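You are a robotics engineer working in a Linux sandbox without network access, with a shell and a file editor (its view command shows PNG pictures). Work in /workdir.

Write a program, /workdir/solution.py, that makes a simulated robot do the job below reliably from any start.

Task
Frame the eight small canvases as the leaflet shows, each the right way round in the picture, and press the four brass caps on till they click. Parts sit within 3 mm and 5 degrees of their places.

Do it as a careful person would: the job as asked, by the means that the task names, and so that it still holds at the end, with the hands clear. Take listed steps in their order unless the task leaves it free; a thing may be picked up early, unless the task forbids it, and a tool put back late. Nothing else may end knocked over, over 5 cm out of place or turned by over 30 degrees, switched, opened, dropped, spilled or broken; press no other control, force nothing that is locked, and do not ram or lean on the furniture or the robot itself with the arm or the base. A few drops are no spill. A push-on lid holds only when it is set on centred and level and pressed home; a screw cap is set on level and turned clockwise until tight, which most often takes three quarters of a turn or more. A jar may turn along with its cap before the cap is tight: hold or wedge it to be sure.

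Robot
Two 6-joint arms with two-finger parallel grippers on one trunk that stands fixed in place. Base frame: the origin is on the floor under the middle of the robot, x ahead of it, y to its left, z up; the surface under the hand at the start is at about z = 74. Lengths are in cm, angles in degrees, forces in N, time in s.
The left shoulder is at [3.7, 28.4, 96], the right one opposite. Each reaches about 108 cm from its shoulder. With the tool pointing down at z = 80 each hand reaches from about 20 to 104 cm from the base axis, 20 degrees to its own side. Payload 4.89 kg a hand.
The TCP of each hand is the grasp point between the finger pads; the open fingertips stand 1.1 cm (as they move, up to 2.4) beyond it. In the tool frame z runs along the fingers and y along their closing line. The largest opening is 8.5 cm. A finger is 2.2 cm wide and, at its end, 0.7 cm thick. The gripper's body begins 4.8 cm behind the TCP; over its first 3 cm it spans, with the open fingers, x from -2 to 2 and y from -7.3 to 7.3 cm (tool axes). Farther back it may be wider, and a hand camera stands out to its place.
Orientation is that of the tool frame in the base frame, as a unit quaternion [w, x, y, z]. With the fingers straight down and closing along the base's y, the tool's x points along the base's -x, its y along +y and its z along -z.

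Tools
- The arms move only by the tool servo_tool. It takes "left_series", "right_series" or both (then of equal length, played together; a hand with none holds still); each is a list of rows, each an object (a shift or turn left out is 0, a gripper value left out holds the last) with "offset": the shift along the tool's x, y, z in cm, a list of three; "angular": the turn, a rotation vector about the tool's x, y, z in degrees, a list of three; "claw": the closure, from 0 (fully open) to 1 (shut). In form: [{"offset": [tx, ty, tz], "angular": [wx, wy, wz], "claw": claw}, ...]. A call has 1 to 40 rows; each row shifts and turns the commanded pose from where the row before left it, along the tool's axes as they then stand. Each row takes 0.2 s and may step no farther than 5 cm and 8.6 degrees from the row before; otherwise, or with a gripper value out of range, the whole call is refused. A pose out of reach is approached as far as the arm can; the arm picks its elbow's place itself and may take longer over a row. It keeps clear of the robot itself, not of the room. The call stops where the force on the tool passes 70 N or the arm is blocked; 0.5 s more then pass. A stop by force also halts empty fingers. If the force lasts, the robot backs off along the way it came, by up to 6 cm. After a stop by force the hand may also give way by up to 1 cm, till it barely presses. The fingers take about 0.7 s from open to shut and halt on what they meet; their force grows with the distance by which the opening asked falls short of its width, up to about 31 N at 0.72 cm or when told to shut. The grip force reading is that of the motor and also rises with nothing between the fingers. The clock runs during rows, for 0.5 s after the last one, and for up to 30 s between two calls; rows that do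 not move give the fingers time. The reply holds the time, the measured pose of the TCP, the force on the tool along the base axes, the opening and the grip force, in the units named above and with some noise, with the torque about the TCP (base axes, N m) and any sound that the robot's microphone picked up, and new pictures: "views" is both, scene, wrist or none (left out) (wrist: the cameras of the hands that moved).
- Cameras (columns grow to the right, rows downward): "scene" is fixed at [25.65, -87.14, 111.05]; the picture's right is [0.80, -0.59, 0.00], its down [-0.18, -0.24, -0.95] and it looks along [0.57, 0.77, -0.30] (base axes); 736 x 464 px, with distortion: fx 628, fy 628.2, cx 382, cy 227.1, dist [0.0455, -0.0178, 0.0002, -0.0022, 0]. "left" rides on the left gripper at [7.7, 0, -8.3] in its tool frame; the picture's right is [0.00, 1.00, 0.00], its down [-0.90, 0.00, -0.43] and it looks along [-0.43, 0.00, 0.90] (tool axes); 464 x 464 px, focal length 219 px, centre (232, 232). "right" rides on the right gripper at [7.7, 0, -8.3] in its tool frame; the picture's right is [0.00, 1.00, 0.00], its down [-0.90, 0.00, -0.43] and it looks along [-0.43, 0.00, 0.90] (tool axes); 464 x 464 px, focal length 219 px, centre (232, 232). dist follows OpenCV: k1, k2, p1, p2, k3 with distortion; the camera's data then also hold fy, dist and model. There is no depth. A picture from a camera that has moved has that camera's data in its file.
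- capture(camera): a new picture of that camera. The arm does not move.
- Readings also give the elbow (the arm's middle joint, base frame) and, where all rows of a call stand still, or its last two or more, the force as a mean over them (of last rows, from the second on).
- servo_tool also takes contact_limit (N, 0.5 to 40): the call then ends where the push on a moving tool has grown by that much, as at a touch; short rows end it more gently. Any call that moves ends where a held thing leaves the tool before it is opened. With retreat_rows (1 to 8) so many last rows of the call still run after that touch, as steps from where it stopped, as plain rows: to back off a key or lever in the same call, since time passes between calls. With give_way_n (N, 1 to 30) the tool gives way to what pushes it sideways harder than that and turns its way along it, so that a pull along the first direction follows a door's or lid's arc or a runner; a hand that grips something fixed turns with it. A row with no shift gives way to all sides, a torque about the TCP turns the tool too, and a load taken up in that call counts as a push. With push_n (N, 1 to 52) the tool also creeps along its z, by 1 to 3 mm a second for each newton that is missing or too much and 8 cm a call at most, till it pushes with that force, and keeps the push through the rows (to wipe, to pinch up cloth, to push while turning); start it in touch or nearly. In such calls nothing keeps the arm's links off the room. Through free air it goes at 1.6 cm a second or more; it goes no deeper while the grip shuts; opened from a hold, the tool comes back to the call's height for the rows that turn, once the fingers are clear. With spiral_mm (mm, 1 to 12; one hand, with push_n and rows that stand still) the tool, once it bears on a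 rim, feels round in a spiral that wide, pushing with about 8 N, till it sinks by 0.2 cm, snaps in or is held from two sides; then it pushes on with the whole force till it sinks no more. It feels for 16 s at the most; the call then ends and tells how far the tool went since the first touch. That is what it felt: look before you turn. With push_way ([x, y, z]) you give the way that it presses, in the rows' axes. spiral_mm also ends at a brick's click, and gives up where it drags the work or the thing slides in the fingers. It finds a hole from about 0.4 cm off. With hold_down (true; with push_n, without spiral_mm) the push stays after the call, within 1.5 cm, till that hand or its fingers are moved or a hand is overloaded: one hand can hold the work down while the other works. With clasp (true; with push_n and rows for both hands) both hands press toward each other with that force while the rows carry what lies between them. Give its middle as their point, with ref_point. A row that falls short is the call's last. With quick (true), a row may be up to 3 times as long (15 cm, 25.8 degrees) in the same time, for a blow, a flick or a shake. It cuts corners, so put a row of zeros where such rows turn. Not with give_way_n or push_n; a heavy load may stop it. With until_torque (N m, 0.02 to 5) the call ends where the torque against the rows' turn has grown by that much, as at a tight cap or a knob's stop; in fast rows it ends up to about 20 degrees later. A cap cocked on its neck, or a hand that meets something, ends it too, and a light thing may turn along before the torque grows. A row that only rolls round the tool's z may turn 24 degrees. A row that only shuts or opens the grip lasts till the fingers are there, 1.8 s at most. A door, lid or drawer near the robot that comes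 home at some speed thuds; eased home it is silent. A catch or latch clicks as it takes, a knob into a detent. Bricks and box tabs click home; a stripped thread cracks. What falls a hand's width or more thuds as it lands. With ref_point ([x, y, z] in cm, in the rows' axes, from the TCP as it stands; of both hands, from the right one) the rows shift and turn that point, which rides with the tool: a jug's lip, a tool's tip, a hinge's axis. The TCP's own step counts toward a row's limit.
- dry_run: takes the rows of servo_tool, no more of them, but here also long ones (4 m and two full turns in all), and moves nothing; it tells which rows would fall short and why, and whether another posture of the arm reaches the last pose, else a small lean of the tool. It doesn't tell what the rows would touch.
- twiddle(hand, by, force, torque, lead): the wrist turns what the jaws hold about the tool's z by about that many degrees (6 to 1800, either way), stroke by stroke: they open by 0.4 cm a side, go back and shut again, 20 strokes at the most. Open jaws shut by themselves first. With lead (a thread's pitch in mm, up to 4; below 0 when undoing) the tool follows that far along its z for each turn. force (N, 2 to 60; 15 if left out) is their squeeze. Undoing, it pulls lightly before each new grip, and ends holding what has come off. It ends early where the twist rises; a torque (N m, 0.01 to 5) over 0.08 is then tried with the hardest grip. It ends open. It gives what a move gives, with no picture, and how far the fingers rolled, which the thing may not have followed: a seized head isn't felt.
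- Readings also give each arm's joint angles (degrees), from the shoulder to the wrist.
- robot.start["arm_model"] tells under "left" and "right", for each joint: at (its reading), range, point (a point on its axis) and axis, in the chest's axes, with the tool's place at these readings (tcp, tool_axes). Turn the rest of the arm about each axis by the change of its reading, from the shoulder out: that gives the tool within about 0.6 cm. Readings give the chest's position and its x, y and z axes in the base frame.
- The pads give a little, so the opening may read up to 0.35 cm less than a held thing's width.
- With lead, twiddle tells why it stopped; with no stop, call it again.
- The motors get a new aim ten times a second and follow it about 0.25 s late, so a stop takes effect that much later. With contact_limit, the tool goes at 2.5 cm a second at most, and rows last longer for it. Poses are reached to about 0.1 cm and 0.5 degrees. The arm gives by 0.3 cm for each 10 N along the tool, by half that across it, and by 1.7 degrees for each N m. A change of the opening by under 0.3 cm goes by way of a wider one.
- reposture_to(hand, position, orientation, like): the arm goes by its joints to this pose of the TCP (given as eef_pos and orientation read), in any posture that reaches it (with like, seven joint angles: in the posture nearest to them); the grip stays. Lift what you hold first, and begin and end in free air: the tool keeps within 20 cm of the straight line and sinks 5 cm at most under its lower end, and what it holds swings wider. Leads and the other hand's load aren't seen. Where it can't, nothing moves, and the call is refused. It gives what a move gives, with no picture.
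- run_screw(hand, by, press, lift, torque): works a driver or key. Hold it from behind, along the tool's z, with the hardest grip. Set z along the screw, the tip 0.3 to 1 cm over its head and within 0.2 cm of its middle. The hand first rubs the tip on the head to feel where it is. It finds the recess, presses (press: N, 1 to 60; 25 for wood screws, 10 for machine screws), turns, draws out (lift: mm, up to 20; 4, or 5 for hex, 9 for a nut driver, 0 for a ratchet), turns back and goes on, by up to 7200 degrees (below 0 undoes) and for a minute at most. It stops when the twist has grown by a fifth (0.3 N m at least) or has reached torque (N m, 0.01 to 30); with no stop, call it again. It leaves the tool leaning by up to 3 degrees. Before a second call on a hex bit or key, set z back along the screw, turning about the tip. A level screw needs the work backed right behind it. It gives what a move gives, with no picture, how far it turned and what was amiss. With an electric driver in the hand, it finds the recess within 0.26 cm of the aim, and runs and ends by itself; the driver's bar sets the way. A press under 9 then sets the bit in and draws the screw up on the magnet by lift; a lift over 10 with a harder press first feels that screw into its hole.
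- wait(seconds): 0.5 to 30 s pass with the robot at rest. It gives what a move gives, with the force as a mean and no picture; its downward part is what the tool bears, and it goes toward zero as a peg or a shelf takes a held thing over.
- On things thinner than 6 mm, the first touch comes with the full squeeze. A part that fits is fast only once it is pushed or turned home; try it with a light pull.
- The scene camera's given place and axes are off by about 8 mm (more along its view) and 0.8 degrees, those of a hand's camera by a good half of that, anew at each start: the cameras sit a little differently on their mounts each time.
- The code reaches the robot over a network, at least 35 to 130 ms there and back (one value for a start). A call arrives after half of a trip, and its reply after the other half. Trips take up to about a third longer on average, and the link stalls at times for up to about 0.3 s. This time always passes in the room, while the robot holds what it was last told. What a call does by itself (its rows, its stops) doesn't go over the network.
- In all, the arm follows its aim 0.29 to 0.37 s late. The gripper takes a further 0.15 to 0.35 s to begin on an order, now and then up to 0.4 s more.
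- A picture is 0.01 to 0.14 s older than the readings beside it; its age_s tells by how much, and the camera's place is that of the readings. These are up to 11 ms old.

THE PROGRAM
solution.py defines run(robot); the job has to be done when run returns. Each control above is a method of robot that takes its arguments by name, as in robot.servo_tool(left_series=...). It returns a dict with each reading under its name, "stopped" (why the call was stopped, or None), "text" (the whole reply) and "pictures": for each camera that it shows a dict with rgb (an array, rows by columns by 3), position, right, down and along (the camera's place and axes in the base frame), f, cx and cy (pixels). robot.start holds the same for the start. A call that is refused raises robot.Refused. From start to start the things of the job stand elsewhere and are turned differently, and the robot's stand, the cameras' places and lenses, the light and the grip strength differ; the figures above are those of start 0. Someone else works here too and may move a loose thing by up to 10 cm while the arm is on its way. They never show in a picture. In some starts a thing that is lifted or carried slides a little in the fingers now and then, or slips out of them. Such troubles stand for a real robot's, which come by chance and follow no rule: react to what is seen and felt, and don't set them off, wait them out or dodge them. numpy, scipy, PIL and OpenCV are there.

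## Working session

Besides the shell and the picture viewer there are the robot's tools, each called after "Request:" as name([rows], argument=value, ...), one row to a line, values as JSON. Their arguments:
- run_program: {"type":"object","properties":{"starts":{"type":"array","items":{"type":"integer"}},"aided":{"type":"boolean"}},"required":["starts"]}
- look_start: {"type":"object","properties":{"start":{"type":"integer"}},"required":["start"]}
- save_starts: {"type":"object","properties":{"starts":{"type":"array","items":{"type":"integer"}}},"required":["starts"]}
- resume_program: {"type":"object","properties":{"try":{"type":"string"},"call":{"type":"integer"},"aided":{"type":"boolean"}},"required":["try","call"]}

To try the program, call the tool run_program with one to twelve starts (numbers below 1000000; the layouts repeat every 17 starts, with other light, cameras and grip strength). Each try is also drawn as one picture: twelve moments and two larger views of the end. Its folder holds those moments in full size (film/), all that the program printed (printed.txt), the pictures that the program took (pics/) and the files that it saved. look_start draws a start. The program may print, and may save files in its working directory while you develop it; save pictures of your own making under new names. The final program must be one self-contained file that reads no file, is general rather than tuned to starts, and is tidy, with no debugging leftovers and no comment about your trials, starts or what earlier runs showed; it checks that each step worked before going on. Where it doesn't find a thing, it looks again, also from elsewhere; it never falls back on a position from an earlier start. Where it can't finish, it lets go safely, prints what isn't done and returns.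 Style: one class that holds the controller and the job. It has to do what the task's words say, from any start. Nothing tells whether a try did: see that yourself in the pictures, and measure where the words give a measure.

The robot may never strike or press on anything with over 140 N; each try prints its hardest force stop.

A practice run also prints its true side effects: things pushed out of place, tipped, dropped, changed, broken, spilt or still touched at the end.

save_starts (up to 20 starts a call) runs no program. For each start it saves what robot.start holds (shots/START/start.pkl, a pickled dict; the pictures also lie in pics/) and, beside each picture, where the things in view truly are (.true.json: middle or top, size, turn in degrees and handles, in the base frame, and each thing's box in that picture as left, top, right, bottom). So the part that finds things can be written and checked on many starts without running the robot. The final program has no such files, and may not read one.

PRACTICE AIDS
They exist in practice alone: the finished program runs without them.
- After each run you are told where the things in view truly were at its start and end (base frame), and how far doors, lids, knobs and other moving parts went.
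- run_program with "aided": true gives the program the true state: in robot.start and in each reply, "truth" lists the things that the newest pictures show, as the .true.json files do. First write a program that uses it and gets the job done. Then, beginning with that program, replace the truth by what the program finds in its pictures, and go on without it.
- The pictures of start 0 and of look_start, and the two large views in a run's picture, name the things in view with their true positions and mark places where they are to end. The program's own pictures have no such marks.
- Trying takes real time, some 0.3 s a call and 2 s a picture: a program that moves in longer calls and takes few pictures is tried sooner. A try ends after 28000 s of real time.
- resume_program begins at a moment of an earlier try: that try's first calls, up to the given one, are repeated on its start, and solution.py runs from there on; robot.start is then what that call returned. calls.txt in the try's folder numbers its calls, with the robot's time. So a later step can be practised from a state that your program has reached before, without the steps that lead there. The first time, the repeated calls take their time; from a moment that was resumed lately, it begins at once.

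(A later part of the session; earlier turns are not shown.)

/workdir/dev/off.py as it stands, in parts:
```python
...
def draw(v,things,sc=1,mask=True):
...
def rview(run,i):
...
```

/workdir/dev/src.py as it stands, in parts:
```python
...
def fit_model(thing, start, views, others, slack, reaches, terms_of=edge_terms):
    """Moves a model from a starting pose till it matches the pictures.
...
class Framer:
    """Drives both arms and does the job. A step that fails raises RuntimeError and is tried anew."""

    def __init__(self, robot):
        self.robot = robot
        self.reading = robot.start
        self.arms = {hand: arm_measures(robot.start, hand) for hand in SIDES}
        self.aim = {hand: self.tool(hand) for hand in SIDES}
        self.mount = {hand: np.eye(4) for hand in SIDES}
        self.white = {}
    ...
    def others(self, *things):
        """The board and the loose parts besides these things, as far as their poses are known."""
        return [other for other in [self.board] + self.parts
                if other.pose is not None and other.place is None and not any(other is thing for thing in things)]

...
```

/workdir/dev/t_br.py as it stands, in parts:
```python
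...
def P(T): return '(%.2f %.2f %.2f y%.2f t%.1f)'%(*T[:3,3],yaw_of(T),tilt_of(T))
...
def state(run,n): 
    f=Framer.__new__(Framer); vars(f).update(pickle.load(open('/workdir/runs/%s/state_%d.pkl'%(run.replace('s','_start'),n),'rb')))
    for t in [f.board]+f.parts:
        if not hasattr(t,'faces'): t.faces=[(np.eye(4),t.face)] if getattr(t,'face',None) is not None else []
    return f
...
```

Request:
run_program(starts=[43,46,49,57], aided=true)

```text
start 43: the program ran to its end; ended at 1818 s after 461 calls; force stops 0; side effects: none; picture: runs/031_start43/film.png
truly, at the start (base frame, cm): backing board middle [79.8, 13.5, 76.2], turned -88.0 degrees; blue mini canvas middle [93.8, 57.6, 74.8], turned 46.0 degrees; yellow mini canvas middle [69.6, 35.6, 74.8], turned -73.0 degrees; orange mini canvas middle [96.9, 45.7, 74.8], turned 100.0 degrees; purple mini canvas middle [79.4, 37.2, 74.8], turned -5.0 degrees; teal mini canvas middle [95.5, 35.3, 74.8], turned -82.0 degrees; green mini canvas middle [75.0, 68.4, 74.8], turned 31.0 degrees; brown mini canvas middle [69.8, 49.3, 74.8], turned 78.0 degrees; red mini canvas middle [81.3, 49.9, 74.8], turned -59.0 degrees; long frame rail middle [81.1, -6.8, 75.2], turned 1.0 degrees; long frame rail middle [86.9, -11.2, 75.2], turned 0.0 degrees; short frame rail middle [74.7, -16.3, 75.2], turned -3.0 degrees; short frame rail middle [74.2, -34.1, 75.2], turned -83.0 degrees; corner cap middle [89.8, -18.7, 74.8], turned -64.0 degrees; corner cap middle [85.8, -28.3, 74.8], turned 14.0 degrees; corner cap middle [105.3, -9.9, 74.8], turned -158.0 degrees
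truly, at the end (base frame, cm): backing board middle [75.9, 12.9, 76.2], turned -88.0 degrees; blue mini canvas middle [80.0, 22.6, 75.9], turned -88.0 degrees; yellow mini canvas middle [80.2, 16.2, 75.9], turned -88.0 degrees; orange mini canvas middle [80.4, 9.8, 75.9], turned -88.0 degrees; purple mini canvas middle [80.6, 3.4, 75.9], turned -88.0 degrees; teal mini canvas middle [71.2, 22.4, 75.9], turned -88.0 degrees; green mini canvas middle [71.4, 16.0, 75.9], turned -88.0 degrees; brown mini canvas middle [71.6, 9.5, 75.9], turned -88.0 degrees; red mini canvas middle [71.8, 3.1, 75.9], turned -88.0 degrees; long frame rail middle [65.3, 12.5, 76.3], turned 92.0 degrees; long frame rail middle [84.3, -9.0, 75.0], turned 0.0 degrees; short frame rail middle [74.7, -16.3, 75.2], turned -3.0 degrees; short frame rail middle [74.2, -34.1, 75.2], turned -83.0 degrees; corner cap middle [89.8, -18.7, 74.8], turned -64.0 degrees; corner cap middle [85.8, -28.3, 74.8], turned 14.0 degrees; corner cap middle [105.3, -9.9, 74.8], turned -158.0 degrees
yellow: test drop
red: test drop
green: test drop
teal: test drop
long rail: test drop
long rail: it keeps moving
long rail: it keeps moving
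long rail: it keeps moving
long rail: it keeps moving
long rail: it keeps moving
long rail: it keeps moving
long rail: it keeps moving
Not fitted: long rail, short rail, short rail, cap, cap, cap, cap

start 46: the program ran to its end; ended at 1631 s after 769 calls; force stops 0; side effects: none; picture: runs/031_start46/film.png
truly, at the start (base frame, cm): backing board middle [86.0, 3.3, 76.2], turned 95.0 degrees; blue mini canvas middle [77.2, 47.4, 74.8], turned -18.0 degrees; yellow mini canvas middle [68.9, 25.2, 74.8], turned 95.0 degrees; orange mini canvas middle [90.5, 43.0, 74.8], turned 82.0 degrees; purple mini canvas middle [79.4, 26.7, 74.8], turned -110.0 degrees; teal mini canvas middle [98.1, 25.8, 74.8], turned -77.0 degrees; green mini canvas middle [80.3, 61.4, 74.8], turned -25.0 degrees; brown mini canvas middle [67.2, 34.5, 74.8], turned 88.0 degrees; red mini canvas middle [78.4, 37.4, 74.8], turned -109.0 degrees; long frame rail middle [80.5, -16.8, 75.2], turned -3.0 degrees; long frame rail middle [78.6, -22.5, 75.2], turned -5.0 degrees; short frame rail middle [78.1, -29.4, 75.2], turned 3.0 degrees; short frame rail middle [73.8, -44.5, 75.2], turned 113.0 degrees; corner cap middle [98.1, -25.3, 74.8], turned 92.0 degrees; corner cap middle [103.2, -26.9, 74.8], turned -166.0 degrees; corner cap middle [97.8, -35.3, 74.8], turned 24.0 degrees
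truly, at the end (base frame, cm): backing board middle [76.3, 1.9, 76.2], turned 87.0 degrees; blue mini canvas middle [81.2, 11.3, 75.9], turned -93.0 degrees; yellow mini canvas middle [81.0, 4.8, 75.9], turned -93.0 degrees; orange mini canvas middle [80.7, -1.5, 75.9], turned -93.0 degrees; purple mini canvas middle [80.4, -8.0, 75.9], turned -93.0 degrees; teal mini canvas middle [72.4, 11.6, 75.9], turned -93.0 degrees; green mini canvas middle [72.0, 5.3, 75.9], turned -93.0 degrees; brown mini canvas middle [71.7, -1.2, 75.9], turned -93.0 degrees; red mini canvas middle [71.4, -7.5, 75.9], turned -93.0 degrees; long frame rail middle [86.9, 1.3, 76.3], turned 87.0 degrees; long frame rail middle [65.7, 2.3, 76.3], turned 87.0 degrees; short frame rail middle [75.6, -12.6, 76.3], turned -3.0 degrees; short frame rail middle [77.0, 16.4, 76.3], turned 177.0 degrees; corner cap middle [66.5, 16.8, 78.4], turned 90.0 degrees; corner cap middle [87.6, 15.8, 78.4], turned 45.0 degrees; corner cap middle [65.1, -12.0, 78.4], turned -9.0 degrees
yellow: test drop
red: test drop
green: test drop
teal: test drop
long rail: test drop
long rail: the fingers did not close on it
short rail: test drop
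cap: test drop
cap: test drop
cap: test drop
cap: test drop
cap: test drop
cap: test drop
cap: test drop
cap: test drop
The picture is framed and all four caps clicked.

start 49: the program ran to its end; ended at 707 s after 320 calls; force stops 0; side effects: none; picture: runs/031_start49/film.png
truly, at the start (base frame, cm): backing board middle [81.0, -5.0, 76.2], turned -90.0 degrees; blue mini canvas middle [83.8, 48.2, 74.8], turned 173.0 degrees; yellow mini canvas middle [71.6, 17.1, 74.8], turned 116.0 degrees; orange mini canvas middle [94.4, 30.2, 74.8], turned -154.0 degrees; purple mini canvas middle [85.8, 21.2, 74.8], turned 84.0 degrees; teal mini canvas middle [98.9, 7.5, 74.8], turned 37.0 degrees; green mini canvas middle [71.6, 42.3, 74.8], turned 131.0 degrees; brown mini canvas middle [70.9, 25.6, 74.8], turned 98.0 degrees; red mini canvas middle [81.8, 30.7, 74.8], turned -90.0 degrees; long frame rail middle [88.2, -24.8, 75.2], turned 3.0 degrees; long frame rail middle [79.5, -32.0, 75.2], turned 8.0 degrees; short frame rail middle [75.1, -38.7, 75.2], turned -5.0 degrees; short frame rail middle [75.7, -44.4, 75.2], turned 6.0 degrees; corner cap middle [96.5, -41.7, 74.8], turned 29.0 degrees; corner cap middle [90.0, -52.6, 74.8], turned 142.0 degrees; corner cap middle [102.7, -33.8, 74.8], turned 122.0 degrees
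truly, at the end (base frame, cm): backing board middle [77.0, -5.2, 76.2], turned -87.0 degrees; blue mini canvas middle [81.1, 4.7, 75.9], turned -87.0 degrees; yellow mini canvas middle [81.3, -1.8, 75.9], turned -87.0 degrees; orange mini canvas middle [81.6, -8.1, 75.9], turned -87.0 degrees; purple mini canvas middle [81.9, -14.5, 75.9], turned -88.0 degrees; teal mini canvas middle [72.2, 4.1, 75.9], turned -87.0 degrees; green mini canvas middle [72.4, -2.2, 75.9], turned -87.0 degrees; brown mini canvas middle [72.8, -8.7, 75.9], turned -87.0 degrees; red mini canvas middle [73.1, -15.0, 75.9], turned -87.0 degrees; long frame rail middle [87.8, -12.6, 76.3], turned 82.0 degrees; long frame rail middle [66.5, -5.8, 76.3], turned 93.0 degrees; short frame rail middle [75.1, -38.7, 75.2], turned -5.0 degrees; short frame rail middle [75.7, -44.4, 75.2], turned 6.0 degrees; corner cap middle [96.5, -41.7, 74.8], turned 29.0 degrees; corner cap middle [90.0, -52.6, 74.8], turned 142.0 degrees; corner cap middle [102.7, -33.8, 74.8], turned 122.0 degrees
yellow: test drop
red: test drop
green: test drop
teal: test drop
long rail: test drop
long rail: no grip reaches it where it fell
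long rail: no grip reaches it where it fell
long rail: no grip reaches it where it fell
long rail: no grip reaches it where it fell
long rail: no grip reaches it where it fell
long rail: no grip reaches it where it fell
long rail: no grip reaches it where it fell
Not fitted: long rail, short rail, short rail, cap, cap, cap, cap

start 57: the program ran to its end; ended at 1577 s after 717 calls; force stops 0; side effects: none; picture: runs/031_start57/film.png
truly, at the start (base frame, cm): backing board middle [78.3, 0.6, 76.2], turned 93.0 degrees; blue mini canvas middle [92.9, 49.5, 74.8], turned 44.0 degrees; yellow mini canvas middle [69.0, 24.4, 74.8], turned 94.0 degrees; orange mini canvas middle [94.6, 31.6, 74.8], turned 132.0 degrees; purple mini canvas middle [79.5, 23.7, 74.8], turned 86.0 degrees; teal mini canvas middle [93.5, 22.2, 74.8], turned -82.0 degrees; green mini canvas middle [69.6, 47.0, 74.8], turned -140.0 degrees; brown mini canvas middle [73.4, 36.6, 74.8], turned 97.0 degrees; red mini canvas middle [82.3, 34.7, 74.8], turned -171.0 degrees; long frame rail middle [80.3, -21.0, 75.2], turned -2.0 degrees; long frame rail middle [85.8, -27.9, 75.2], turned 2.0 degrees; short frame rail middle [74.8, -33.0, 75.2], turned -2.0 degrees; short frame rail middle [78.4, -49.1, 75.2], turned 5.0 degrees; corner cap middle [85.6, -39.3, 74.8], turned -66.0 degrees; corner cap middle [101.6, -41.8, 74.8], turned -122.0 degrees; corner cap middle [89.4, -32.8, 74.8], turned -111.0 degrees
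truly, at the end (base frame, cm): backing board middle [76.4, -1.6, 76.2], turned 91.0 degrees; blue mini canvas middle [80.7, 8.1, 75.9], turned -89.0 degrees; yellow mini canvas middle [80.8, 1.6, 75.9], turned -89.0 degrees; orange mini canvas middle [80.9, -4.8, 75.9], turned -89.0 degrees; purple mini canvas middle [81.1, -11.2, 75.9], turned -89.0 degrees; teal mini canvas middle [71.8, 7.9, 75.9], turned -89.0 degrees; green mini canvas middle [71.9, 1.5, 75.9], turned -89.0 degrees; brown mini canvas middle [72.1, -5.0, 75.9], turned -89.0 degrees; red mini canvas middle [72.2, -11.4, 75.9], turned -89.0 degrees; long frame rail middle [87.0, -1.5, 76.3], turned 91.0 degrees; long frame rail middle [65.8, -1.9, 76.3], turned 91.0 degrees; short frame rail middle [76.6, -16.1, 76.3], turned 1.0 degrees; short frame rail middle [76.1, 12.9, 76.3], turned 1.0 degrees; corner cap middle [87.2, -15.9, 78.4], turned 25.0 degrees; corner cap middle [66.1, -16.3, 78.4], turned -102.0 degrees; corner cap middle [86.7, 13.0, 78.4], turned -1.0 degrees
yellow: test drop
red: test drop
green: test drop
teal: test drop
long rail: test drop
short rail: test drop
cap: test drop
cap: test drop
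cap: test drop
cap: test drop
cap: test drop
cap: test drop
cap: test drop
cap: test drop
The picture is framed and all four caps clicked.
```

```bash
cd /workdir/runs; for d in 031_*; do echo $d; grep -E 'DROP|GIVEUP|RESCUE|TROUBLE|found|Error|END' $d/log.txt | grep -v 'test drop' | sed 's/ err \[[^]]*\]//; s/ t0.0//g; s/ 74.00//g; s/RuntimeError//; s/^ *[0-9]* //' | cut -c1-110; done
```

```text
031_start43
#72 DROP yellow (1.02 -7.30 5.16 y-0.24 t0.1)
#79 found yellow roll 0 (68.55 11.14 75.78 y-87.96 t8.9) TRUE [68.5, 11.3] z75.1 y-88.0 t9
#100 found blue roll 0 (100.20 59.38 y38.61) TRUE [100.2, 59.4] z74.0 y39.0 t0
#123 DROP red (4.83 8.87 5.24 y-0.04 t0.1)
#130 found red roll 0 (86.52 8.59 75.65 y-88.58 t25.5) TRUE [86.8, 8.6] z74.0 y-89.0 t25
#168 DROP green (-11.46 0.97 5.16 y0.09 t0.3)
#175 found green roll 0 (76.84 26.06 76.10 y-69.50 t22.2) TRUE [76.8, 26.3] z75.1 y-69.0 t22
#198 DROP teal (0.83 -0.63 5.32 y-0.08 t0.2)
#205 found teal roll 0 (74.41 11.99 76.73 y-88.80 t0.2) TRUE [74.4, 12.0] z76.7 y-89.0 t0
#253 DROP long rail (10.02 11.78 5.21 y16.11 t3.5)
#260 found long rail roll 90 (91.38 4.47 y92.66) TRUE [91.3, 4.5] z74.0 y-87.0 t90
#280 found long rail roll 90 (84.37 -9.01 y-179.61) TRUE [84.3, -9.0] z74.0 y0.0 t90
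#286 found long rail roll 90 (84.35 -9.01 y-179.64) TRUE [84.3, -9.0] z74.0 y0.0 t90
#292 found long rail roll 90 (84.33 -9.02 y-179.60) TRUE [84.3, -9.0] z74.0 y0.0 t90
#298 found long rail roll 90 (84.34 -9.02 y-179.64) TRUE [84.3, -9.0] z74.0 y0.0 t90
#298 TROUBLE ('it keeps moving')
#301 found long rail roll 90 (84.35 -9.02 y-179.61) TRUE [84.3, -9.0] z74.0 y0.0 t90
#307 found long rail roll 90 (84.36 -9.03 y-179.61) TRUE [84.3, -9.0] z74.0 y0.0 t90
#313 found long rail roll 90 (84.35 -9.02 y-179.63) TRUE [84.3, -9.0] z74.0 y0.0 t90
#319 found long rail roll 90 (84.35 -9.01 y-179.60) TRUE [84.3, -9.0] z74.0 y0.0 t90
#325 found long rail roll 90 (84.36 -9.01 y-179.61) TRUE [84.3, -9.0] z74.0 y0.0 t90
#325 TROUBLE ('it keeps moving')
#328 found long rail roll 90 (82.42 -9.03 y0.32) TRUE [84.3, -9.0] z74.0 y0.0 t90
#334 found long rail roll 90 (84.37 -9.01 y-179.57) TRUE [84.3, -9.0] z74.0 y0.0 t90
#340 found long rail roll 90 (84.35 -9.01 y-179.59) TRUE [84.3, -9.0] z74.0 y0.0 t90
#346 found long rail roll 90 (84.36 -9.02 y-179.63) TRUE [84.3, -9.0] z74.0 y0.0 t90
#352 found long rail roll 90 (84.36 -9.00 y-179.62) TRUE [84.3, -9.0] z74.0 y0.0 t90
#352 TROUBLE ('it keeps moving')
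#355 found long rail roll 90 (82.41 -9.03 y0.37) TRUE [84.3, -9.0] z74.0 y0.0 t90
#361 found long rail roll 90 (84.35 -9.01 y-179.61) TRUE [84.3, -9.0] z74.0 y0.0 t90
#367 found long rail roll 90 (82.41 -9.03 y0.36) TRUE [84.3, -9.0] z74.0 y0.0 t90
#373 found long rail roll 90 (84.36 -9.01 y-179.59) TRUE [84.3, -9.0] z74.0 y0.0 t90
#379 found long rail roll 90 (84.36 -9.01 y-179.63) TRUE [84.3, -9.0] z74.0 y0.0 t90
#379 TROUBLE ('it keeps moving')
#382 found long rail roll 90 (82.37 -9.02 y0.41) TRUE [84.3, -9.0] z74.0 y0.0 t90
#388 found long rail roll 90 (84.35 -9.02 y-179.59) TRUE [84.3, -9.0] z74.0 y0.0 t90
#394 found long rail roll 90 (84.38 -9.02 y-179.63) TRUE [84.3, -9.0] z74.0 y0.0 t90
#400 found long rail roll 90 (84.35 -9.01 y-179.64) TRUE [84.3, -9.0] z74.0 y0.0 t90
#406 found long rail roll 90 (84.36 -9.02 y-179.62) TRUE [84.3, -9.0] z74.0 y0.0 t90
#406 TROUBLE ('it keeps moving')
#409 found long rail roll 90 (82.40 -9.03 y0.37) TRUE [84.3, -9.0] z74.0 y0.0 t90
#415 found long rail roll 90 (84.35 -9.02 y-179.58) TRUE [84.3, -9.0] z74.0 y0.0 t90
#421 found long rail roll 90 (84.35 -9.00 y-179.63) TRUE [84.3, -9.0] z74.0 y0.0 t90
#427 found long rail roll 90 (84.35 -9.01 y-179.64) TRUE [84.3, -9.0] z74.0 y0.0 t90
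#433 found long rail roll 90 (82.39 -9.03 y0.39) TRUE [84.3, -9.0] z74.0 y0.0 t90
#433 TROUBLE ('it keeps moving')
#436 found long rail roll 90 (84.34 -9.02 y-179.58) TRUE [84.3, -9.0] z74.0 y0.0 t90
#442 found long rail roll 90 (82.37 -9.03 y0.37) TRUE [84.3, -9.0] z74.0 y0.0 t90
#448 found long rail roll 90 (84.38 -9.02 y-179.59) TRUE [84.3, -9.0] z74.0 y0.0 t90
#454 found long rail roll 90 (84.34 -9.01 y-179.64) TRUE [84.3, -9.0] z74.0 y0.0 t90
#460 found long rail roll 90 (84.36 -9.01 y-179.63) TRUE [84.3, -9.0] z74.0 y0.0 t90
#460 TROUBLE ('it keeps moving')
#461 END real 6283s cpu 4449s
031_start46
#91 DROP yellow (-6.75 5.38 4.99 y0.06 t0.2)
#98 found yellow roll 0 (82.79 9.82 75.79 y-91.47 t10.2) TRUE [82.8, 9.7] z75.1 y-92.0 t10
#141 DROP red (6.71 -7.50 5.16 y0.03 t0.3)
#148 found red roll 0 (69.18 -4.22 76.02 y-92.76 t0.3) TRUE [69.2, -4.2] z76.0 y-93.0 t0
#188 DROP green (-4.53 -0.27 5.21 y-0.16 t0.2)
#195 found green roll 0 (76.80 6.20 76.48 y-91.02 t9.2) TRUE [76.7, 6.3] z75.8 y-91.0 t9
#218 DROP teal (0.29 1.08 4.88 y-0.09 t0.3)
#225 found teal roll 0 (78.55 0.52 76.71 y-92.39 t0.3) TRUE [78.6, 0.5] z76.7 y-92.0 t0
#293 DROP long rail (9.84 6.88 5.09 y6.91 t0.7)
#300 found long rail roll 0 (83.79 -8.36 76.74 y96.35 t0.2) TRUE [83.8, -8.4] z76.7 y96.0 t0
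#301 RESCUE long rail right cost -10.4 (83.79 -8.36 76.74 y96.35 t0.2) TRUE [83.8, -8.4] z76.7 y96.0 t0
#315 found long rail roll 90 (72.73 -40.13 76.41 y111.37 t3.3) TRUE [87.0, -51.0] z74.0 y-60.0 t0
#316 RESCUE long rail right cost -9.4 (72.73 -40.13 76.41 y111.37 t3.3) TRUE [87.0, -51.0] z74.0 y-60.0 t0
#319 TROUBLE ('the fingers did not close on it')
#324 found long rail roll 0 (86.95 -50.99 y119.65) TRUE [87.0, -51.0] z74.0 y-60.0 t0
#392 DROP short rail (7.40 -0.25 5.10 y-85.78 t0.6)
#399 found short rail roll 0 (75.75 -5.94 77.08 y2.60 t2.6) TRUE [75.8, -5.9] z76.6 y-177.0 t3
#400 RESCUE short rail right cost -10.4 (75.75 -5.94 77.08 y2.60 t2.6) TRUE [75.8, -5.9] z76.6 y-177.0 t3
#414 found short rail roll 0 (78.11 -21.01 y0.39) TRUE [78.1, -21.0] z74.0 y-180.0 t0
#448 DROP cap (0.13 -9.30 5.90 y110.12 t0.2)
#455 found cap roll 0 (66.23 4.55 77.49 y3.49) TRUE [66.2, 4.5] z77.5 y32.0 t0
#457 RESCUE cap left cost -10.4 (66.23 4.55 77.49 y3.49) TRUE [66.2, 4.5] z77.5 y32.0 t0
#471 found cap roll 0 (69.00 23.98 y-1.51) TRUE [69.0, 24.0] z74.0 y49.0 t0
#479 DROP cap (-3.99 -6.63 5.92 y60.21 t0.1)
#486 found cap roll 0 (70.24 6.77 76.63 y-1.02) TRUE [70.2, 6.8] z76.7 y3.0 t0
#488 RESCUE cap right cost -10.4 (70.24 6.77 76.63 y-1.02) TRUE [70.2, 6.8] z76.7 y3.0 t0
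#502 found cap roll 0 (68.85 -20.99 y0.82) TRUE [68.9, -21.0] z74.0 y-15.0 t0
#525 DROP cap (-9.67 3.06 5.97 y99.80 t0.1)
#532 found cap roll 0 (79.53 11.08 76.67 y-1.07) TRUE [79.5, 11.1] z76.7 y94.0 t0
#534 RESCUE cap left cost -10.4 (79.53 11.08 76.67 y-1.07) TRUE [79.5, 11.1] z76.7 y94.0 t0
#548 found cap roll 0 (80.96 24.12 y-4.45) TRUE [81.0, 24.1] z74.0 y106.0 t0
#556 DROP cap (-9.74 -2.51 5.87 y80.35 t0.3)
#563 found cap roll 0 (74.59 10.48 76.63 y4.71) TRUE [74.6, 10.5] z76.7 y90.0 t0
#564 RESCUE cap left cost -10.4 (74.59 10.48 76.63 y4.71) TRUE [74.6, 10.5] z76.7 y90.0 t0
#578 found cap roll 0 (74.95 24.04 y-8.21) TRUE [74.9, 24.1] z74.0 y100.0 t0
#602 DROP cap (-0.79 7.27 5.77 y114.92 t0.3)
#609 found cap roll 90 (80.89 2.38 76.49 y3.10) TRUE [66.3, 16.7] z77.5 y90.0 t0
#611 RESCUE cap left cost -7.2 (80.89 2.38 76.49 y3.10) TRUE [66.3, 16.7] z77.5 y90.0 t0
#625 found cap roll 0 (80.93 23.91 y-10.10) TRUE [66.3, 16.7] z77.5 y90.0 t0
#633 DROP cap (4.45 -4.81 6.02 y75.27 t0.1)
#640 found cap roll 0 (72.37 -2.80 76.61 y-3.20) TRUE [65.1, -12.2] z77.5 y-9.0 t0
#642 RESCUE cap right cost -10.4 (72.37 -2.80 76.61 y-3.20) TRUE [65.1, -12.2] z77.5 y-9.0 t0
#656 found cap roll 0 (71.95 -21.00 y-1.03) TRUE [65.1, -12.2] z77.5 y-9.0 t0
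#680 DROP cap (9.89 -5.04 6.00 y119.89 t0.1)
#687 found cap roll 0 (72.18 -6.58 76.64 y5.81) TRUE [72.2, -6.6] z76.7 y-140.0 t0
#689 RESCUE cap left cost -10.4 (72.18 -6.58 76.64 y5.81) TRUE [72.2, -6.6] z76.7 y-140.0 t0
#704 found cap roll 0 (69.08 -21.14 y-3.49) TRUE [69.1, -21.1] z74.0 y-151.0 t0
#713 DROP cap (-5.57 3.53 5.93 y114.95 t0.2)
#720 found cap roll 90 (80.36 8.10 76.17 y173.67) TRUE [80.3, 8.0] z75.7 y-130.0 t48
#721 RESCUE cap left cost -4.0 (80.36 8.10 76.17 y173.67) TRUE [80.3, 8.0] z75.7 y-130.0 t48
#735 found cap roll 90 (81.02 24.03 y179.76) TRUE [81.0, 24.0] z73.7 y-180.0 t90
#752 found cap roll 0 (80.94 42.84 y0.89) TRUE [81.0, 42.9] z74.0 y70.0 t0
#769 END real 2583s cpu 403s
031_start49
#96 DROP yellow (3.20 1.78 5.22 y0.39 t0.4)
#103 found yellow roll 0 (78.34 -9.40 76.77 y-87.58 t0.1) TRUE [78.3, -9.4] z76.7 y-88.0 t0
#143 DROP red (-8.45 -5.25 5.02 y-0.38 t0.2)
#150 found red roll 0 (71.17 3.25 75.87 y-88.31 t10.9) TRUE [71.1, 3.1] z75.1 y-88.0 t11
#193 DROP green (-5.75 -2.02 5.03 y-0.06 t0.3)
#200 found green roll 0 (74.76 0.59 76.44 y-86.55 t6.2) TRUE [74.7, 0.6] z76.0 y-87.0 t6
#225 DROP teal (-9.28 -4.34 5.27 y0.12 t0.2)
#232 found teal roll 0 (71.74 3.75 75.93 y-87.97 t11.7) TRUE [71.7, 3.6] z75.1 y-87.0 t11
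#294 DROP long rail (7.95 10.56 5.15 y177.66)
#301 found long rail roll 0 (87.87 -12.60 75.07 y82.03 t0.1) TRUE [87.8, -12.6] z75.1 y82.0 t0
#301 TROUBLE ('no grip reaches it where it fell')
#304 found long rail roll 0 (87.87 -12.60 75.06 y82.08) TRUE [87.8, -12.6] z75.1 y82.0 t0
#304 TROUBLE ('no grip reaches it where it fell')
#307 found long rail roll 0 (87.87 -12.61 75.03 y82.10 t0.1) TRUE [87.8, -12.6] z75.1 y82.0 t0
#307 TROUBLE ('no grip reaches it where it fell')
#310 found long rail roll 0 (87.86 -12.61 75.05 y82.06 t0.1) TRUE [87.8, -12.6] z75.1 y82.0 t0
#310 TROUBLE ('no grip reaches it where it fell')
#313 found long rail roll 0 (87.86 -12.60 75.09 y82.05 t0.2) TRUE [87.8, -12.6] z75.1 y82.0 t0
#313 TROUBLE ('no grip reaches it where it fell')
#316 found long rail roll 0 (87.87 -12.62 75.05 y82.08) TRUE [87.8, -12.6] z75.1 y82.0 t0
#316 TROUBLE ('no grip reaches it where it fell')
#319 found long rail roll 0 (87.87 -12.58 75.07 y82.04 t0.1) TRUE [87.8, -12.6] z75.1 y82.0 t0
#319 TROUBLE ('no grip reaches it where it fell')
#320 END real 1036s cpu 123s
031_start57
#46 found board roll 0 (76.42 -1.20 y-89.44) TRUE [76.5, -1.2] z74.0 y90.0 t0
#79 DROP yellow (-0.51 5.82 5.22 y0.09 t0.3)
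#86 found yellow roll 0 (81.69 -0.52 76.46 y-89.56 t9.4) TRUE [81.7, -0.4] z76.0 y-89.0 t10
#124 DROP red (9.59 -9.15 5.02 y-0.21 t0.3)
#131 found red roll 0 (65.45 -11.27 75.23 y-89.59 t9.4) TRUE [65.4, -11.3] z74.6 y-90.0 t9
#171 DROP green (0.08 -1.02 5.20 y-0.11 t0.2)
#178 found green roll 0 (76.81 -0.83 76.74 y-89.90 t0.4) TRUE [76.8, -0.9] z76.7 y-90.0 t0
#203 DROP teal (0.92 -5.51 5.23 y0.12 t0.1)
#210 found teal roll 0 (70.23 -2.21 76.74 y-90.67 t0.1) TRUE [70.3, -2.2] z76.7 y-91.0 t0
#256 DROP long rail (9.26 6.34 5.21 y9.82)
#263 found long rail roll 0 (83.70 -11.51 76.70 y101.38 t0.1) TRUE [83.7, -11.5] z76.7 y101.0 t0
#264 RESCUE long rail right cost -10.4 (83.70 -11.51 76.70 y101.38 t0.1) TRUE [83.7, -11.5] z76.7 y101.0 t0
#278 found long rail roll 0 (84.02 -23.96 y0.08) TRUE [84.0, -24.0] z74.0 y0.0 t0
#340 DROP short rail (5.04 0.19 5.18 y74.23 t0.4)
#347 found short rail roll 0 (76.85 -6.08 77.11 y164.21 t2.4) TRUE [76.8, -6.1] z76.6 y-16.0 t3
#349 RESCUE short rail left cost -10.4 (76.85 -6.08 77.11 y164.21 t2.4) TRUE [76.8, -6.1] z76.6 y-16.0 t3
#363 found short rail roll 0 (78.00 21.08 y0.07) TRUE [78.0, 21.1] z74.0 y0.0 t0
#398 DROP cap (-3.72 6.51 5.82 y130.01 t0.2)
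#405 found cap roll 0 (82.83 2.97 76.67 y-9.50) TRUE [82.8, 3.0] z76.7 y-31.0 t0
#407 RESCUE cap left cost -10.4 (82.83 2.97 76.67 y-9.50) TRUE [82.8, 3.0] z76.7 y-31.0 t0
#421 found cap roll 0 (84.08 21.04 y14.94) TRUE [84.1, 21.0] z74.0 y-16.0 t0
#429 DROP cap (8.86 -4.51 6.07 y95.17 t0.1)
#436 found cap roll 0 (72.16 -10.48 76.72 y-5.00) TRUE [72.2, -10.5] z76.7 y-21.0 t0
#438 RESCUE cap right cost -10.4 (72.16 -10.48 76.72 y-5.00) TRUE [72.2, -10.5] z76.7 y-21.0 t0
#452 found cap roll 0 (72.00 -23.96 y-5.96) TRUE [72.0, -24.0] z74.0 y-31.0 t0
#475 DROP cap (7.54 4.54 6.08 y105.17 t0.1)
#482 found cap roll 0 (80.97 -9.50 76.66 y3.51) TRUE [81.0, -9.5] z76.7 y-84.0 t0
#483 RESCUE cap right cost -10.4 (80.97 -9.50 76.66 y3.51) TRUE [81.0, -9.5] z76.7 y-84.0 t0
#497 found cap roll 0 (80.97 -23.94 y-0.95) TRUE [81.0, -23.9] z74.0 y-92.0 t0
#505 DROP cap (-4.08 -4.37 5.84 y94.74 t0.2)
#512 found cap roll 0 (72.64 2.06 76.67 y-3.00) TRUE [72.6, 2.1] z76.7 y-86.0 t0
#513 RESCUE cap right cost -10.4 (72.64 2.06 76.67 y-3.00) TRUE [72.6, 2.1] z76.7 y-86.0 t0
#527 found cap roll 0 (72.05 -23.87 y-4.28) TRUE [72.0, -23.9] z74.0 y-108.0 t0
#550 DROP cap (12.75 6.04 6.00 y99.98 t0.1)
#557 found cap roll 0 (83.17 -13.42 76.67 y1.44) TRUE [66.2, -16.2] z77.5 y-102.0 t0
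#558 RESCUE cap right cost -10.4 (83.17 -13.42 76.67 y1.44) TRUE [66.2, -16.2] z77.5 y-102.0 t0
#572 found cap roll 0 (84.02 -23.99 y-10.74) TRUE [66.2, -16.2] z77.5 y-102.0 t0
#580 DROP cap (-11.33 -7.52 6.01 y85.17 t0.3)
#587 found cap roll 90 (68.45 10.09 76.47 y77.00) TRUE [65.7, 12.7] z77.5 y-6.0 t0
#589 RESCUE cap left cost 1.6 (68.45 10.09 76.47 y77.00) TRUE [65.7, 12.7] z77.5 y-6.0 t0
#603 found cap roll 0 (69.00 21.00 y-8.83) TRUE [65.7, 12.7] z77.5 y-6.0 t0
#628 DROP cap (-5.80 2.41 5.83 y104.92)
#635 found cap roll 90 (78.00 2.90 76.33 y-131.36) TRUE [78.1, 2.8] z76.7 y-111.0 t0
#637 RESCUE cap left cost -7.2 (78.00 2.90 76.33 y-131.36) TRUE [78.1, 2.8] z76.7 y-111.0 t0
#651 found cap roll 0 (78.16 20.98 y15.59) TRUE [78.2, 21.0] z74.0 y-100.0 t0
#660 DROP cap (-12.66 5.54 6.14 y80.03 t0.2)
#667 found cap roll 90 (82.09 8.22 76.69 y-178.19) TRUE [82.1, 8.2] z76.6 y-179.0 t90
#669 RESCUE cap left cost -10.4 (82.09 8.22 76.69 y-178.19) TRUE [82.1, 8.2] z76.6 y-179.0 t90
#683 found cap roll 90 (80.88 20.96 y178.84) TRUE [80.9, 20.9] z73.8 y-179.0 t90
#700 found cap roll 0 (81.03 43.02 y1.21) TRUE [81.0, 43.0] z74.0 y75.0 t0
#717 END real 2423s cpu 335s
```

```bash
cd /workdir/runs; grep -n -A42 '#260 found' 031_start43/log.txt | sed 's/ err \[[^]]*\]//; s/ t0.0//g; s/ 74.00//g' | cut -c1-170; grep -B12 -A2 '#315 found' 031_start46/log.txt | cut -c1-170
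```

```text
462: 554 #260 found long rail roll 90 (91.38 4.47 y92.66) TRUE [91.3, 4.5] z74.0 y-87.0 t90
463- 554 #260 ===== long rail
464- 554 #260 plan long rail (91.38 4.47 y92.66) left (180, 18, 0) place None spot (84.00 -9.00 y180.00) 1.4s
465- 568 #261     fit  long rail v93 r90 sup 0.75 n 137 d [-.02 0 0 0 0 -.16]
466- 568 #261     fit brush long rail v93 r90 sup 0.00 n 0 d [0 0 0 0 0 0]
467- 568 #261     fit  long rail v93 r90 sup 0.74 n 137 d [0 0 0 0 0 0]
468- 568 #261     fit  short rail v93 r0 sup 0.00 n 0 d [0 0 0 0 0 0]
469- 568 #261     fit  short rail v93 r0 sup 0.00 n 0 d [0 0 0 0 0 0]
470- 568 #261     fit  cap v93 r0 sup 0.00 n 0 d [0 0 0 0 0 0]
471- 568 #261     fit  cap v93 r0 sup 0.00 n 0 d [0 0 0 0 0 0]
472- 568 #261     fit  cap v93 r0 sup 1.00 n 38 d [-.01 -.21 0 0 0 .04]
473- 570 #262     fit  long rail v94 r90 sup 0.95 n 121 d [.17 .03 0 0 0 .09]
474- 570 #262     fit brush long rail v94 r90 sup 0.00 n 0 d [0 0 0 0 0 0]
475- 570 #262     fit  board v94 r0 sup 1.00 n 58 d [-.09 -.09 0 0 0 -.02]
476- 570 #262     fit  short rail v94 r0 sup 0.00 n 0 d [0 0 0 0 0 0]
477- 570 #262     fit  short rail v94 r0 sup 0.00 n 0 d [0 0 0 0 0 0]
478- 570 #262     fit  cap v94 r0 sup 0.00 n 0 d [0 0 0 0 0 0]
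479- 570 #262     fit  cap v94 r0 sup 0.00 n 0 d [0 0 0 0 0 0]
480- 570 #262     fit  cap v94 r0 sup 1.00 n 38 d [-.03 -.10 0 0 0 .03]
481- 570 #262     fit  cap v94 r0 sup 0.00 n 0 d [0 0 0 0 0 0]
482- 574 #265   servo  F [.01 -.07 .12] T [0 -.01 -.01] gap 2.41
483- 580 #268     fit  long rail v95 r90 sup 0.55 n 82 d [0 .01 .15 0 0 -.10]
484- 580 #268     fit  long rail v95 r90 sup 1.00 n 81 d [.25 .01 .14 0 -.19 -.09]
485- 580 #268   GAUGE [.25 .01 .14 0 -.19 -.09] (83.82 -8.93 75.69 y-179.67 t0.2) TRUE [84.2, -8.9] z75.5 y0.0 t90
486- 584 #270   servo c2.5 left 0.75 F [1.00 -.40 .10] T [0 -.12 -.01] gap 2.41 TOUCH
487- 584 #270 let go (22.21 7.36 0.15 y-91.53)
488- 588 #273 released long rail (84.02 -9.11 74.15 y-179.75) TRUE [84.3, -9.0] z74.0 y0.0 t90 board (75.98 12.86 y-88.22)
489- 588 #273 ===== long rail
490- 588 #273 plan long rail (84.00 -9.00 y180.00) right (180, 0, 0) place None spot (81.00 -9.00 y180.00) 3.4s
491- 599 #275     fit  long rail v97 r90 sup 0.73 n 142 d [-.44 0 0 0 0 .36]
492- 599 #275     fit brush long rail v97 r90 sup 0.00 n 0 d [0 0 0 0 0 0]
493- 599 #275     fit  board v97 r0 sup 1.00 n 82 d [-.10 -.09 0 0 0 .06]
494- 599 #275     fit  long rail v97 r90 sup 0.73 n 142 d [0 0 0 0 0 0]
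495- 599 #275     fit  short rail v97 r0 sup 0.78 n 20 d [-.04 -.09 0 0 0 .37]
496- 599 #275     fit  cap v97 r0 sup 0.00 n 0 d [0 0 0 0 0 0]
497- 601 #276     fit  long rail v98 r90 sup 0.83 n 104 d [0 -.01 0 0 0 -.07]
498- 601 #276 SEARCH long rail (84.44 -9.00 y-179.64) TRUE [84.3, -9.0] z74.0 y0.0 t90
499- 607 #280     fit  board v100 r0 sup 1.00 n 104 d [-.12 -.09 0 0 0 .05]
500- 607 #280     fit brush board v100 r0 sup 0.95 n 90 d [0 -.11 0 0 0 -.02]
501- 607 #280   rank long rail v99 True r180:1.00 r0:0.95 r90/180:0.74 r180^:0.74
502- 607 #280 found long rail roll 90 (84.37 -9.01 y-179.61) TRUE [84.3, -9.0] z74.0 y0.0 t90
503- 607 #280 plan long rail (84.37 -9.01 y-179.61) right (180, 0, 0) place None spot (81.00 -9.00 y180.00) 5.1s
504- 639 #281     fit  long rail v102 r90 sup 0.71 n 142 d [-.06 0 0 0 0 -.10]
 609 #300 found long rail roll 0 (83.79 -8.36 76.74 y96.35 t0.2) TRUE [83.8, -8.4] z76.7 y96.0 t0
 609 #300 ===== long rail
 617 #301 RESCUE long rail right cost -10.4 (83.79 -8.36 76.74 y96.35 t0.2) TRUE [83.8, -8.4] z76.7 y96.0 t0
 622 #304   servo  err [0 0 0 0 0 0] F [-.19 -.05 -.03] T [-.03 0 -.01] gap 2.02
 634 #309   servo c2.5 left 0.72 err [0 -.03 -.72 .13 .16 .23] F [.10 .30 .90] T [-.07 -.04 -.01] gap 2.02 TOUCH
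 634 #309 let go (52.32 12.77 0.12 y32.04 t0.0)
 638 #312 released long rail (86.97 -51.02 74.12 y-60.23 t0.0) TRUE [87.0, -51.0] z74.0 y-60.0 t0 board (76.27 1.77 74.00 y-92.27 t0.0)
 638 #312 ===== long rail
 638 #312 SEARCH long rail (87.00 -51.00 74.00 y-60.00 t0.0) TRUE [87.0, -51.0] z74.0 y-60.0 t0
 644 #315     fit  board v110 r0 sup 0.00 n 0 d [0 0 0 0 0 0]
 644 #315     fit brush board v110 r0 sup 0.00 n 0 d [0 0 0 0 0 0]
 644 #315   rank long rail v109 True r180:0.96 r0^:0.79 r90/270^:0.76 r90/90^:0.76
 644 #315 found long rail roll 90 (72.73 -40.13 76.41 y111.37 t3.3) TRUE [87.0, -51.0] z74.0 y-60.0 t0
 644 #315 ===== long rail
 677 #316 RESCUE long rail right cost -9.4 (72.73 -40.13 76.41 y111.37 t3.3) TRUE [87.0, -51.0] z74.0 y-60.0 t0
```

```bash
cd /workdir/dev; cat > t_x.py <<'E'
from t_br import *
ims=[]
for run,ids,n in (('031s46',(109,110,111),312),('031s43',(98,99,100),273)):
    f=state(run,n); V=[rview(run,i) for i in ids]
    p=[q for q in f.parts if q.name=='long rail' and q.place is None][0 if run=='031s43' else -1]
    for q in f.parts:
        if q.name=='long rail' and q.place is None and (not q.sure or q.roll): p=q
    r=fit_model(p,p.pose,V,f.others(p),LYING,(7,5,4,3,2)); print(run,P(p.pose),p.roll,P(r.pose),r.support,r.seen,r.spread); p.pose=r.pose
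    ims+=[draw(v,[p]+f.others(p),1,False) for v in V]
cv2.imwrite('/workdir/v/a.png',np.vstack([np.hstack(ims[:3]),np.hstack(ims[3:])]))
E
python t_x.py
```

```text
Traceback (most recent call last):
  File "/workdir/dev/t_x.py", line 8, in <module>
    r=fit_model(p,p.pose,V,f.others(p),LYING,(7,5,4,3,2)); print(run,P(p.pose),p.roll,P(r.pose),r.support,r.seen,r.spread); p.pose=r.pose
                                                                     ~^^^^^^^^
  File "/workdir/dev/t_br.py", line 2, in P
    def P(T): return '(%.2f %.2f %.2f y%.2f t%.1f)'%(*T[:3,3],yaw_of(T),tilt_of(T))
                                                                        ^^^^^^^
NameError: name 'tilt_of' is not defined. Did you mean: 'thing_of'?
```

View /workdir/v/a.png

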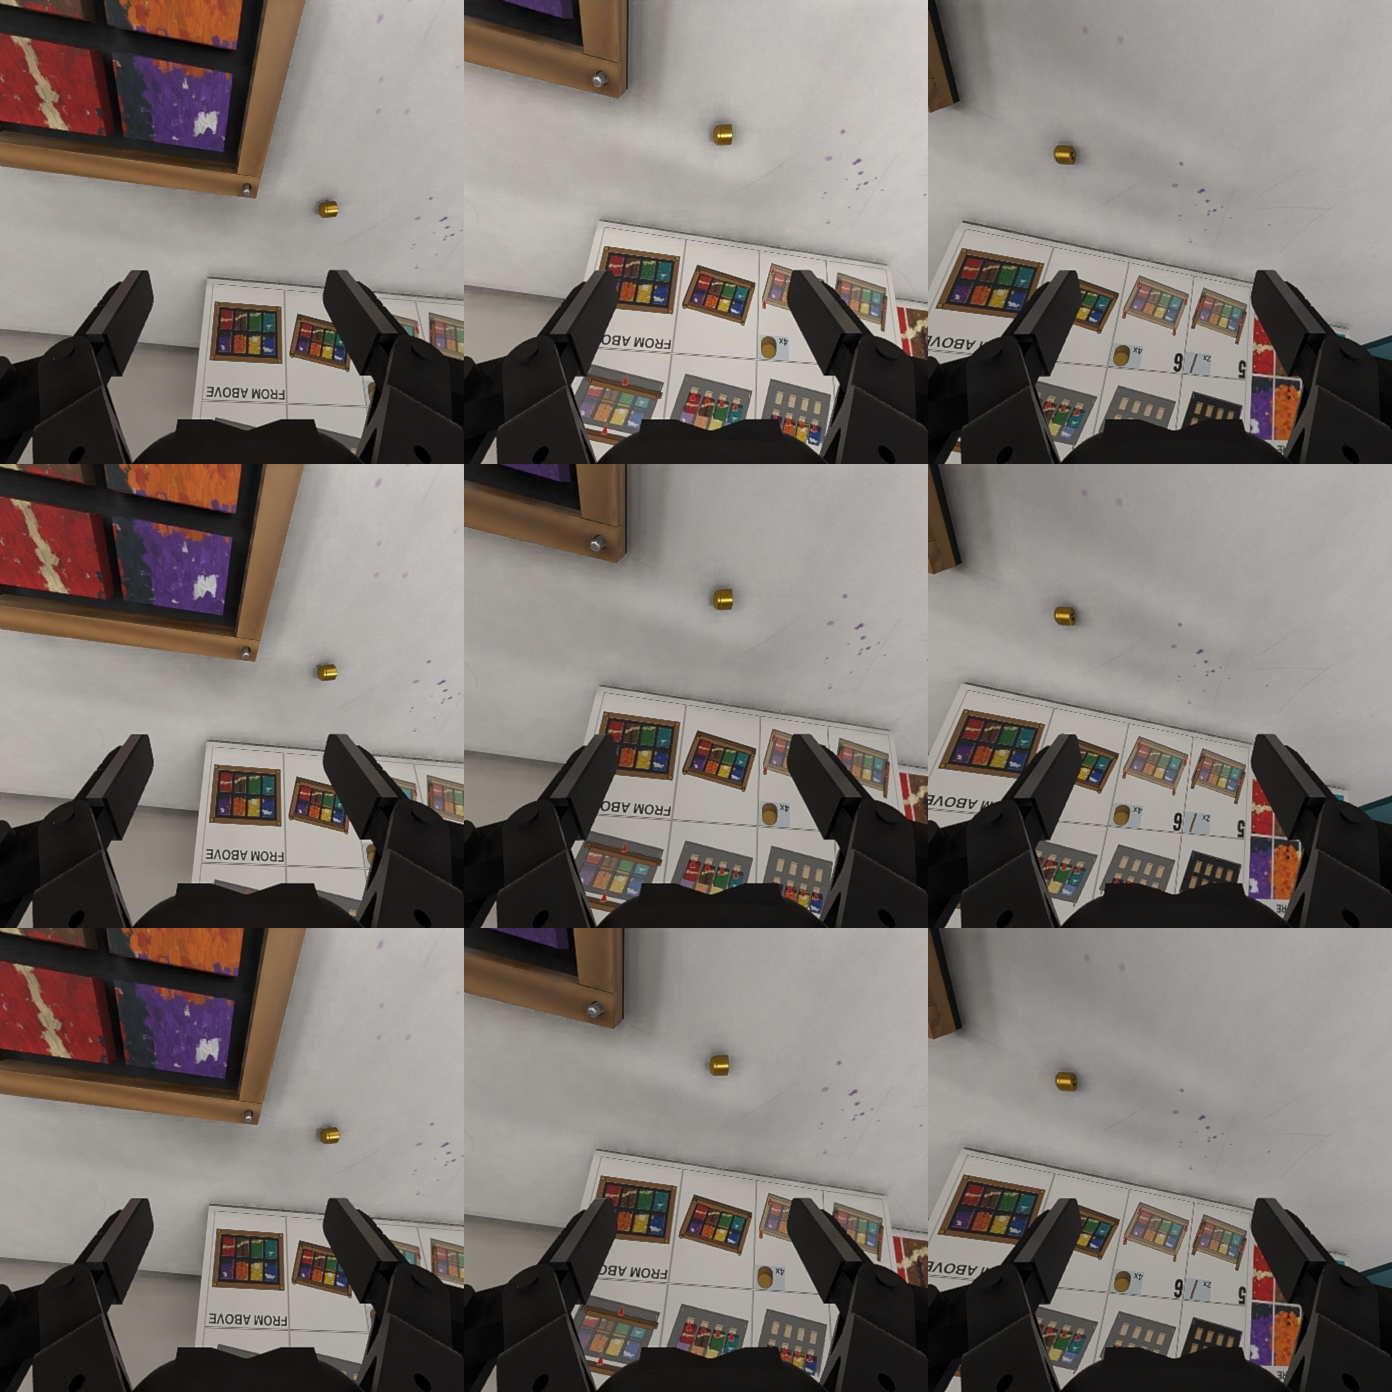

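```bash
cd /workdir/dev; sed -i '2i def tilt_of(pose): return np.degrees(np.arccos(np.clip(pose[2, 2], -1, 1)))' t_br.py; python t_x.py
```

```text
031s46 (87.00 -51.00 74.00 y-60.00 t0.0) 0 (86.93 -51.02 74.00 y-60.29 t0.0) 0.621032430567535 527 [0.013 0.007 0.    0.    0.    0.046]
031s43 (84.00 -9.00 74.00 y180.00 t0.0) 90 (84.38 -9.00 74.00 y-179.61 t0.0) 0.7437810945273632 402 [0.024 0.006 0.    0.    0.    0.046]
```

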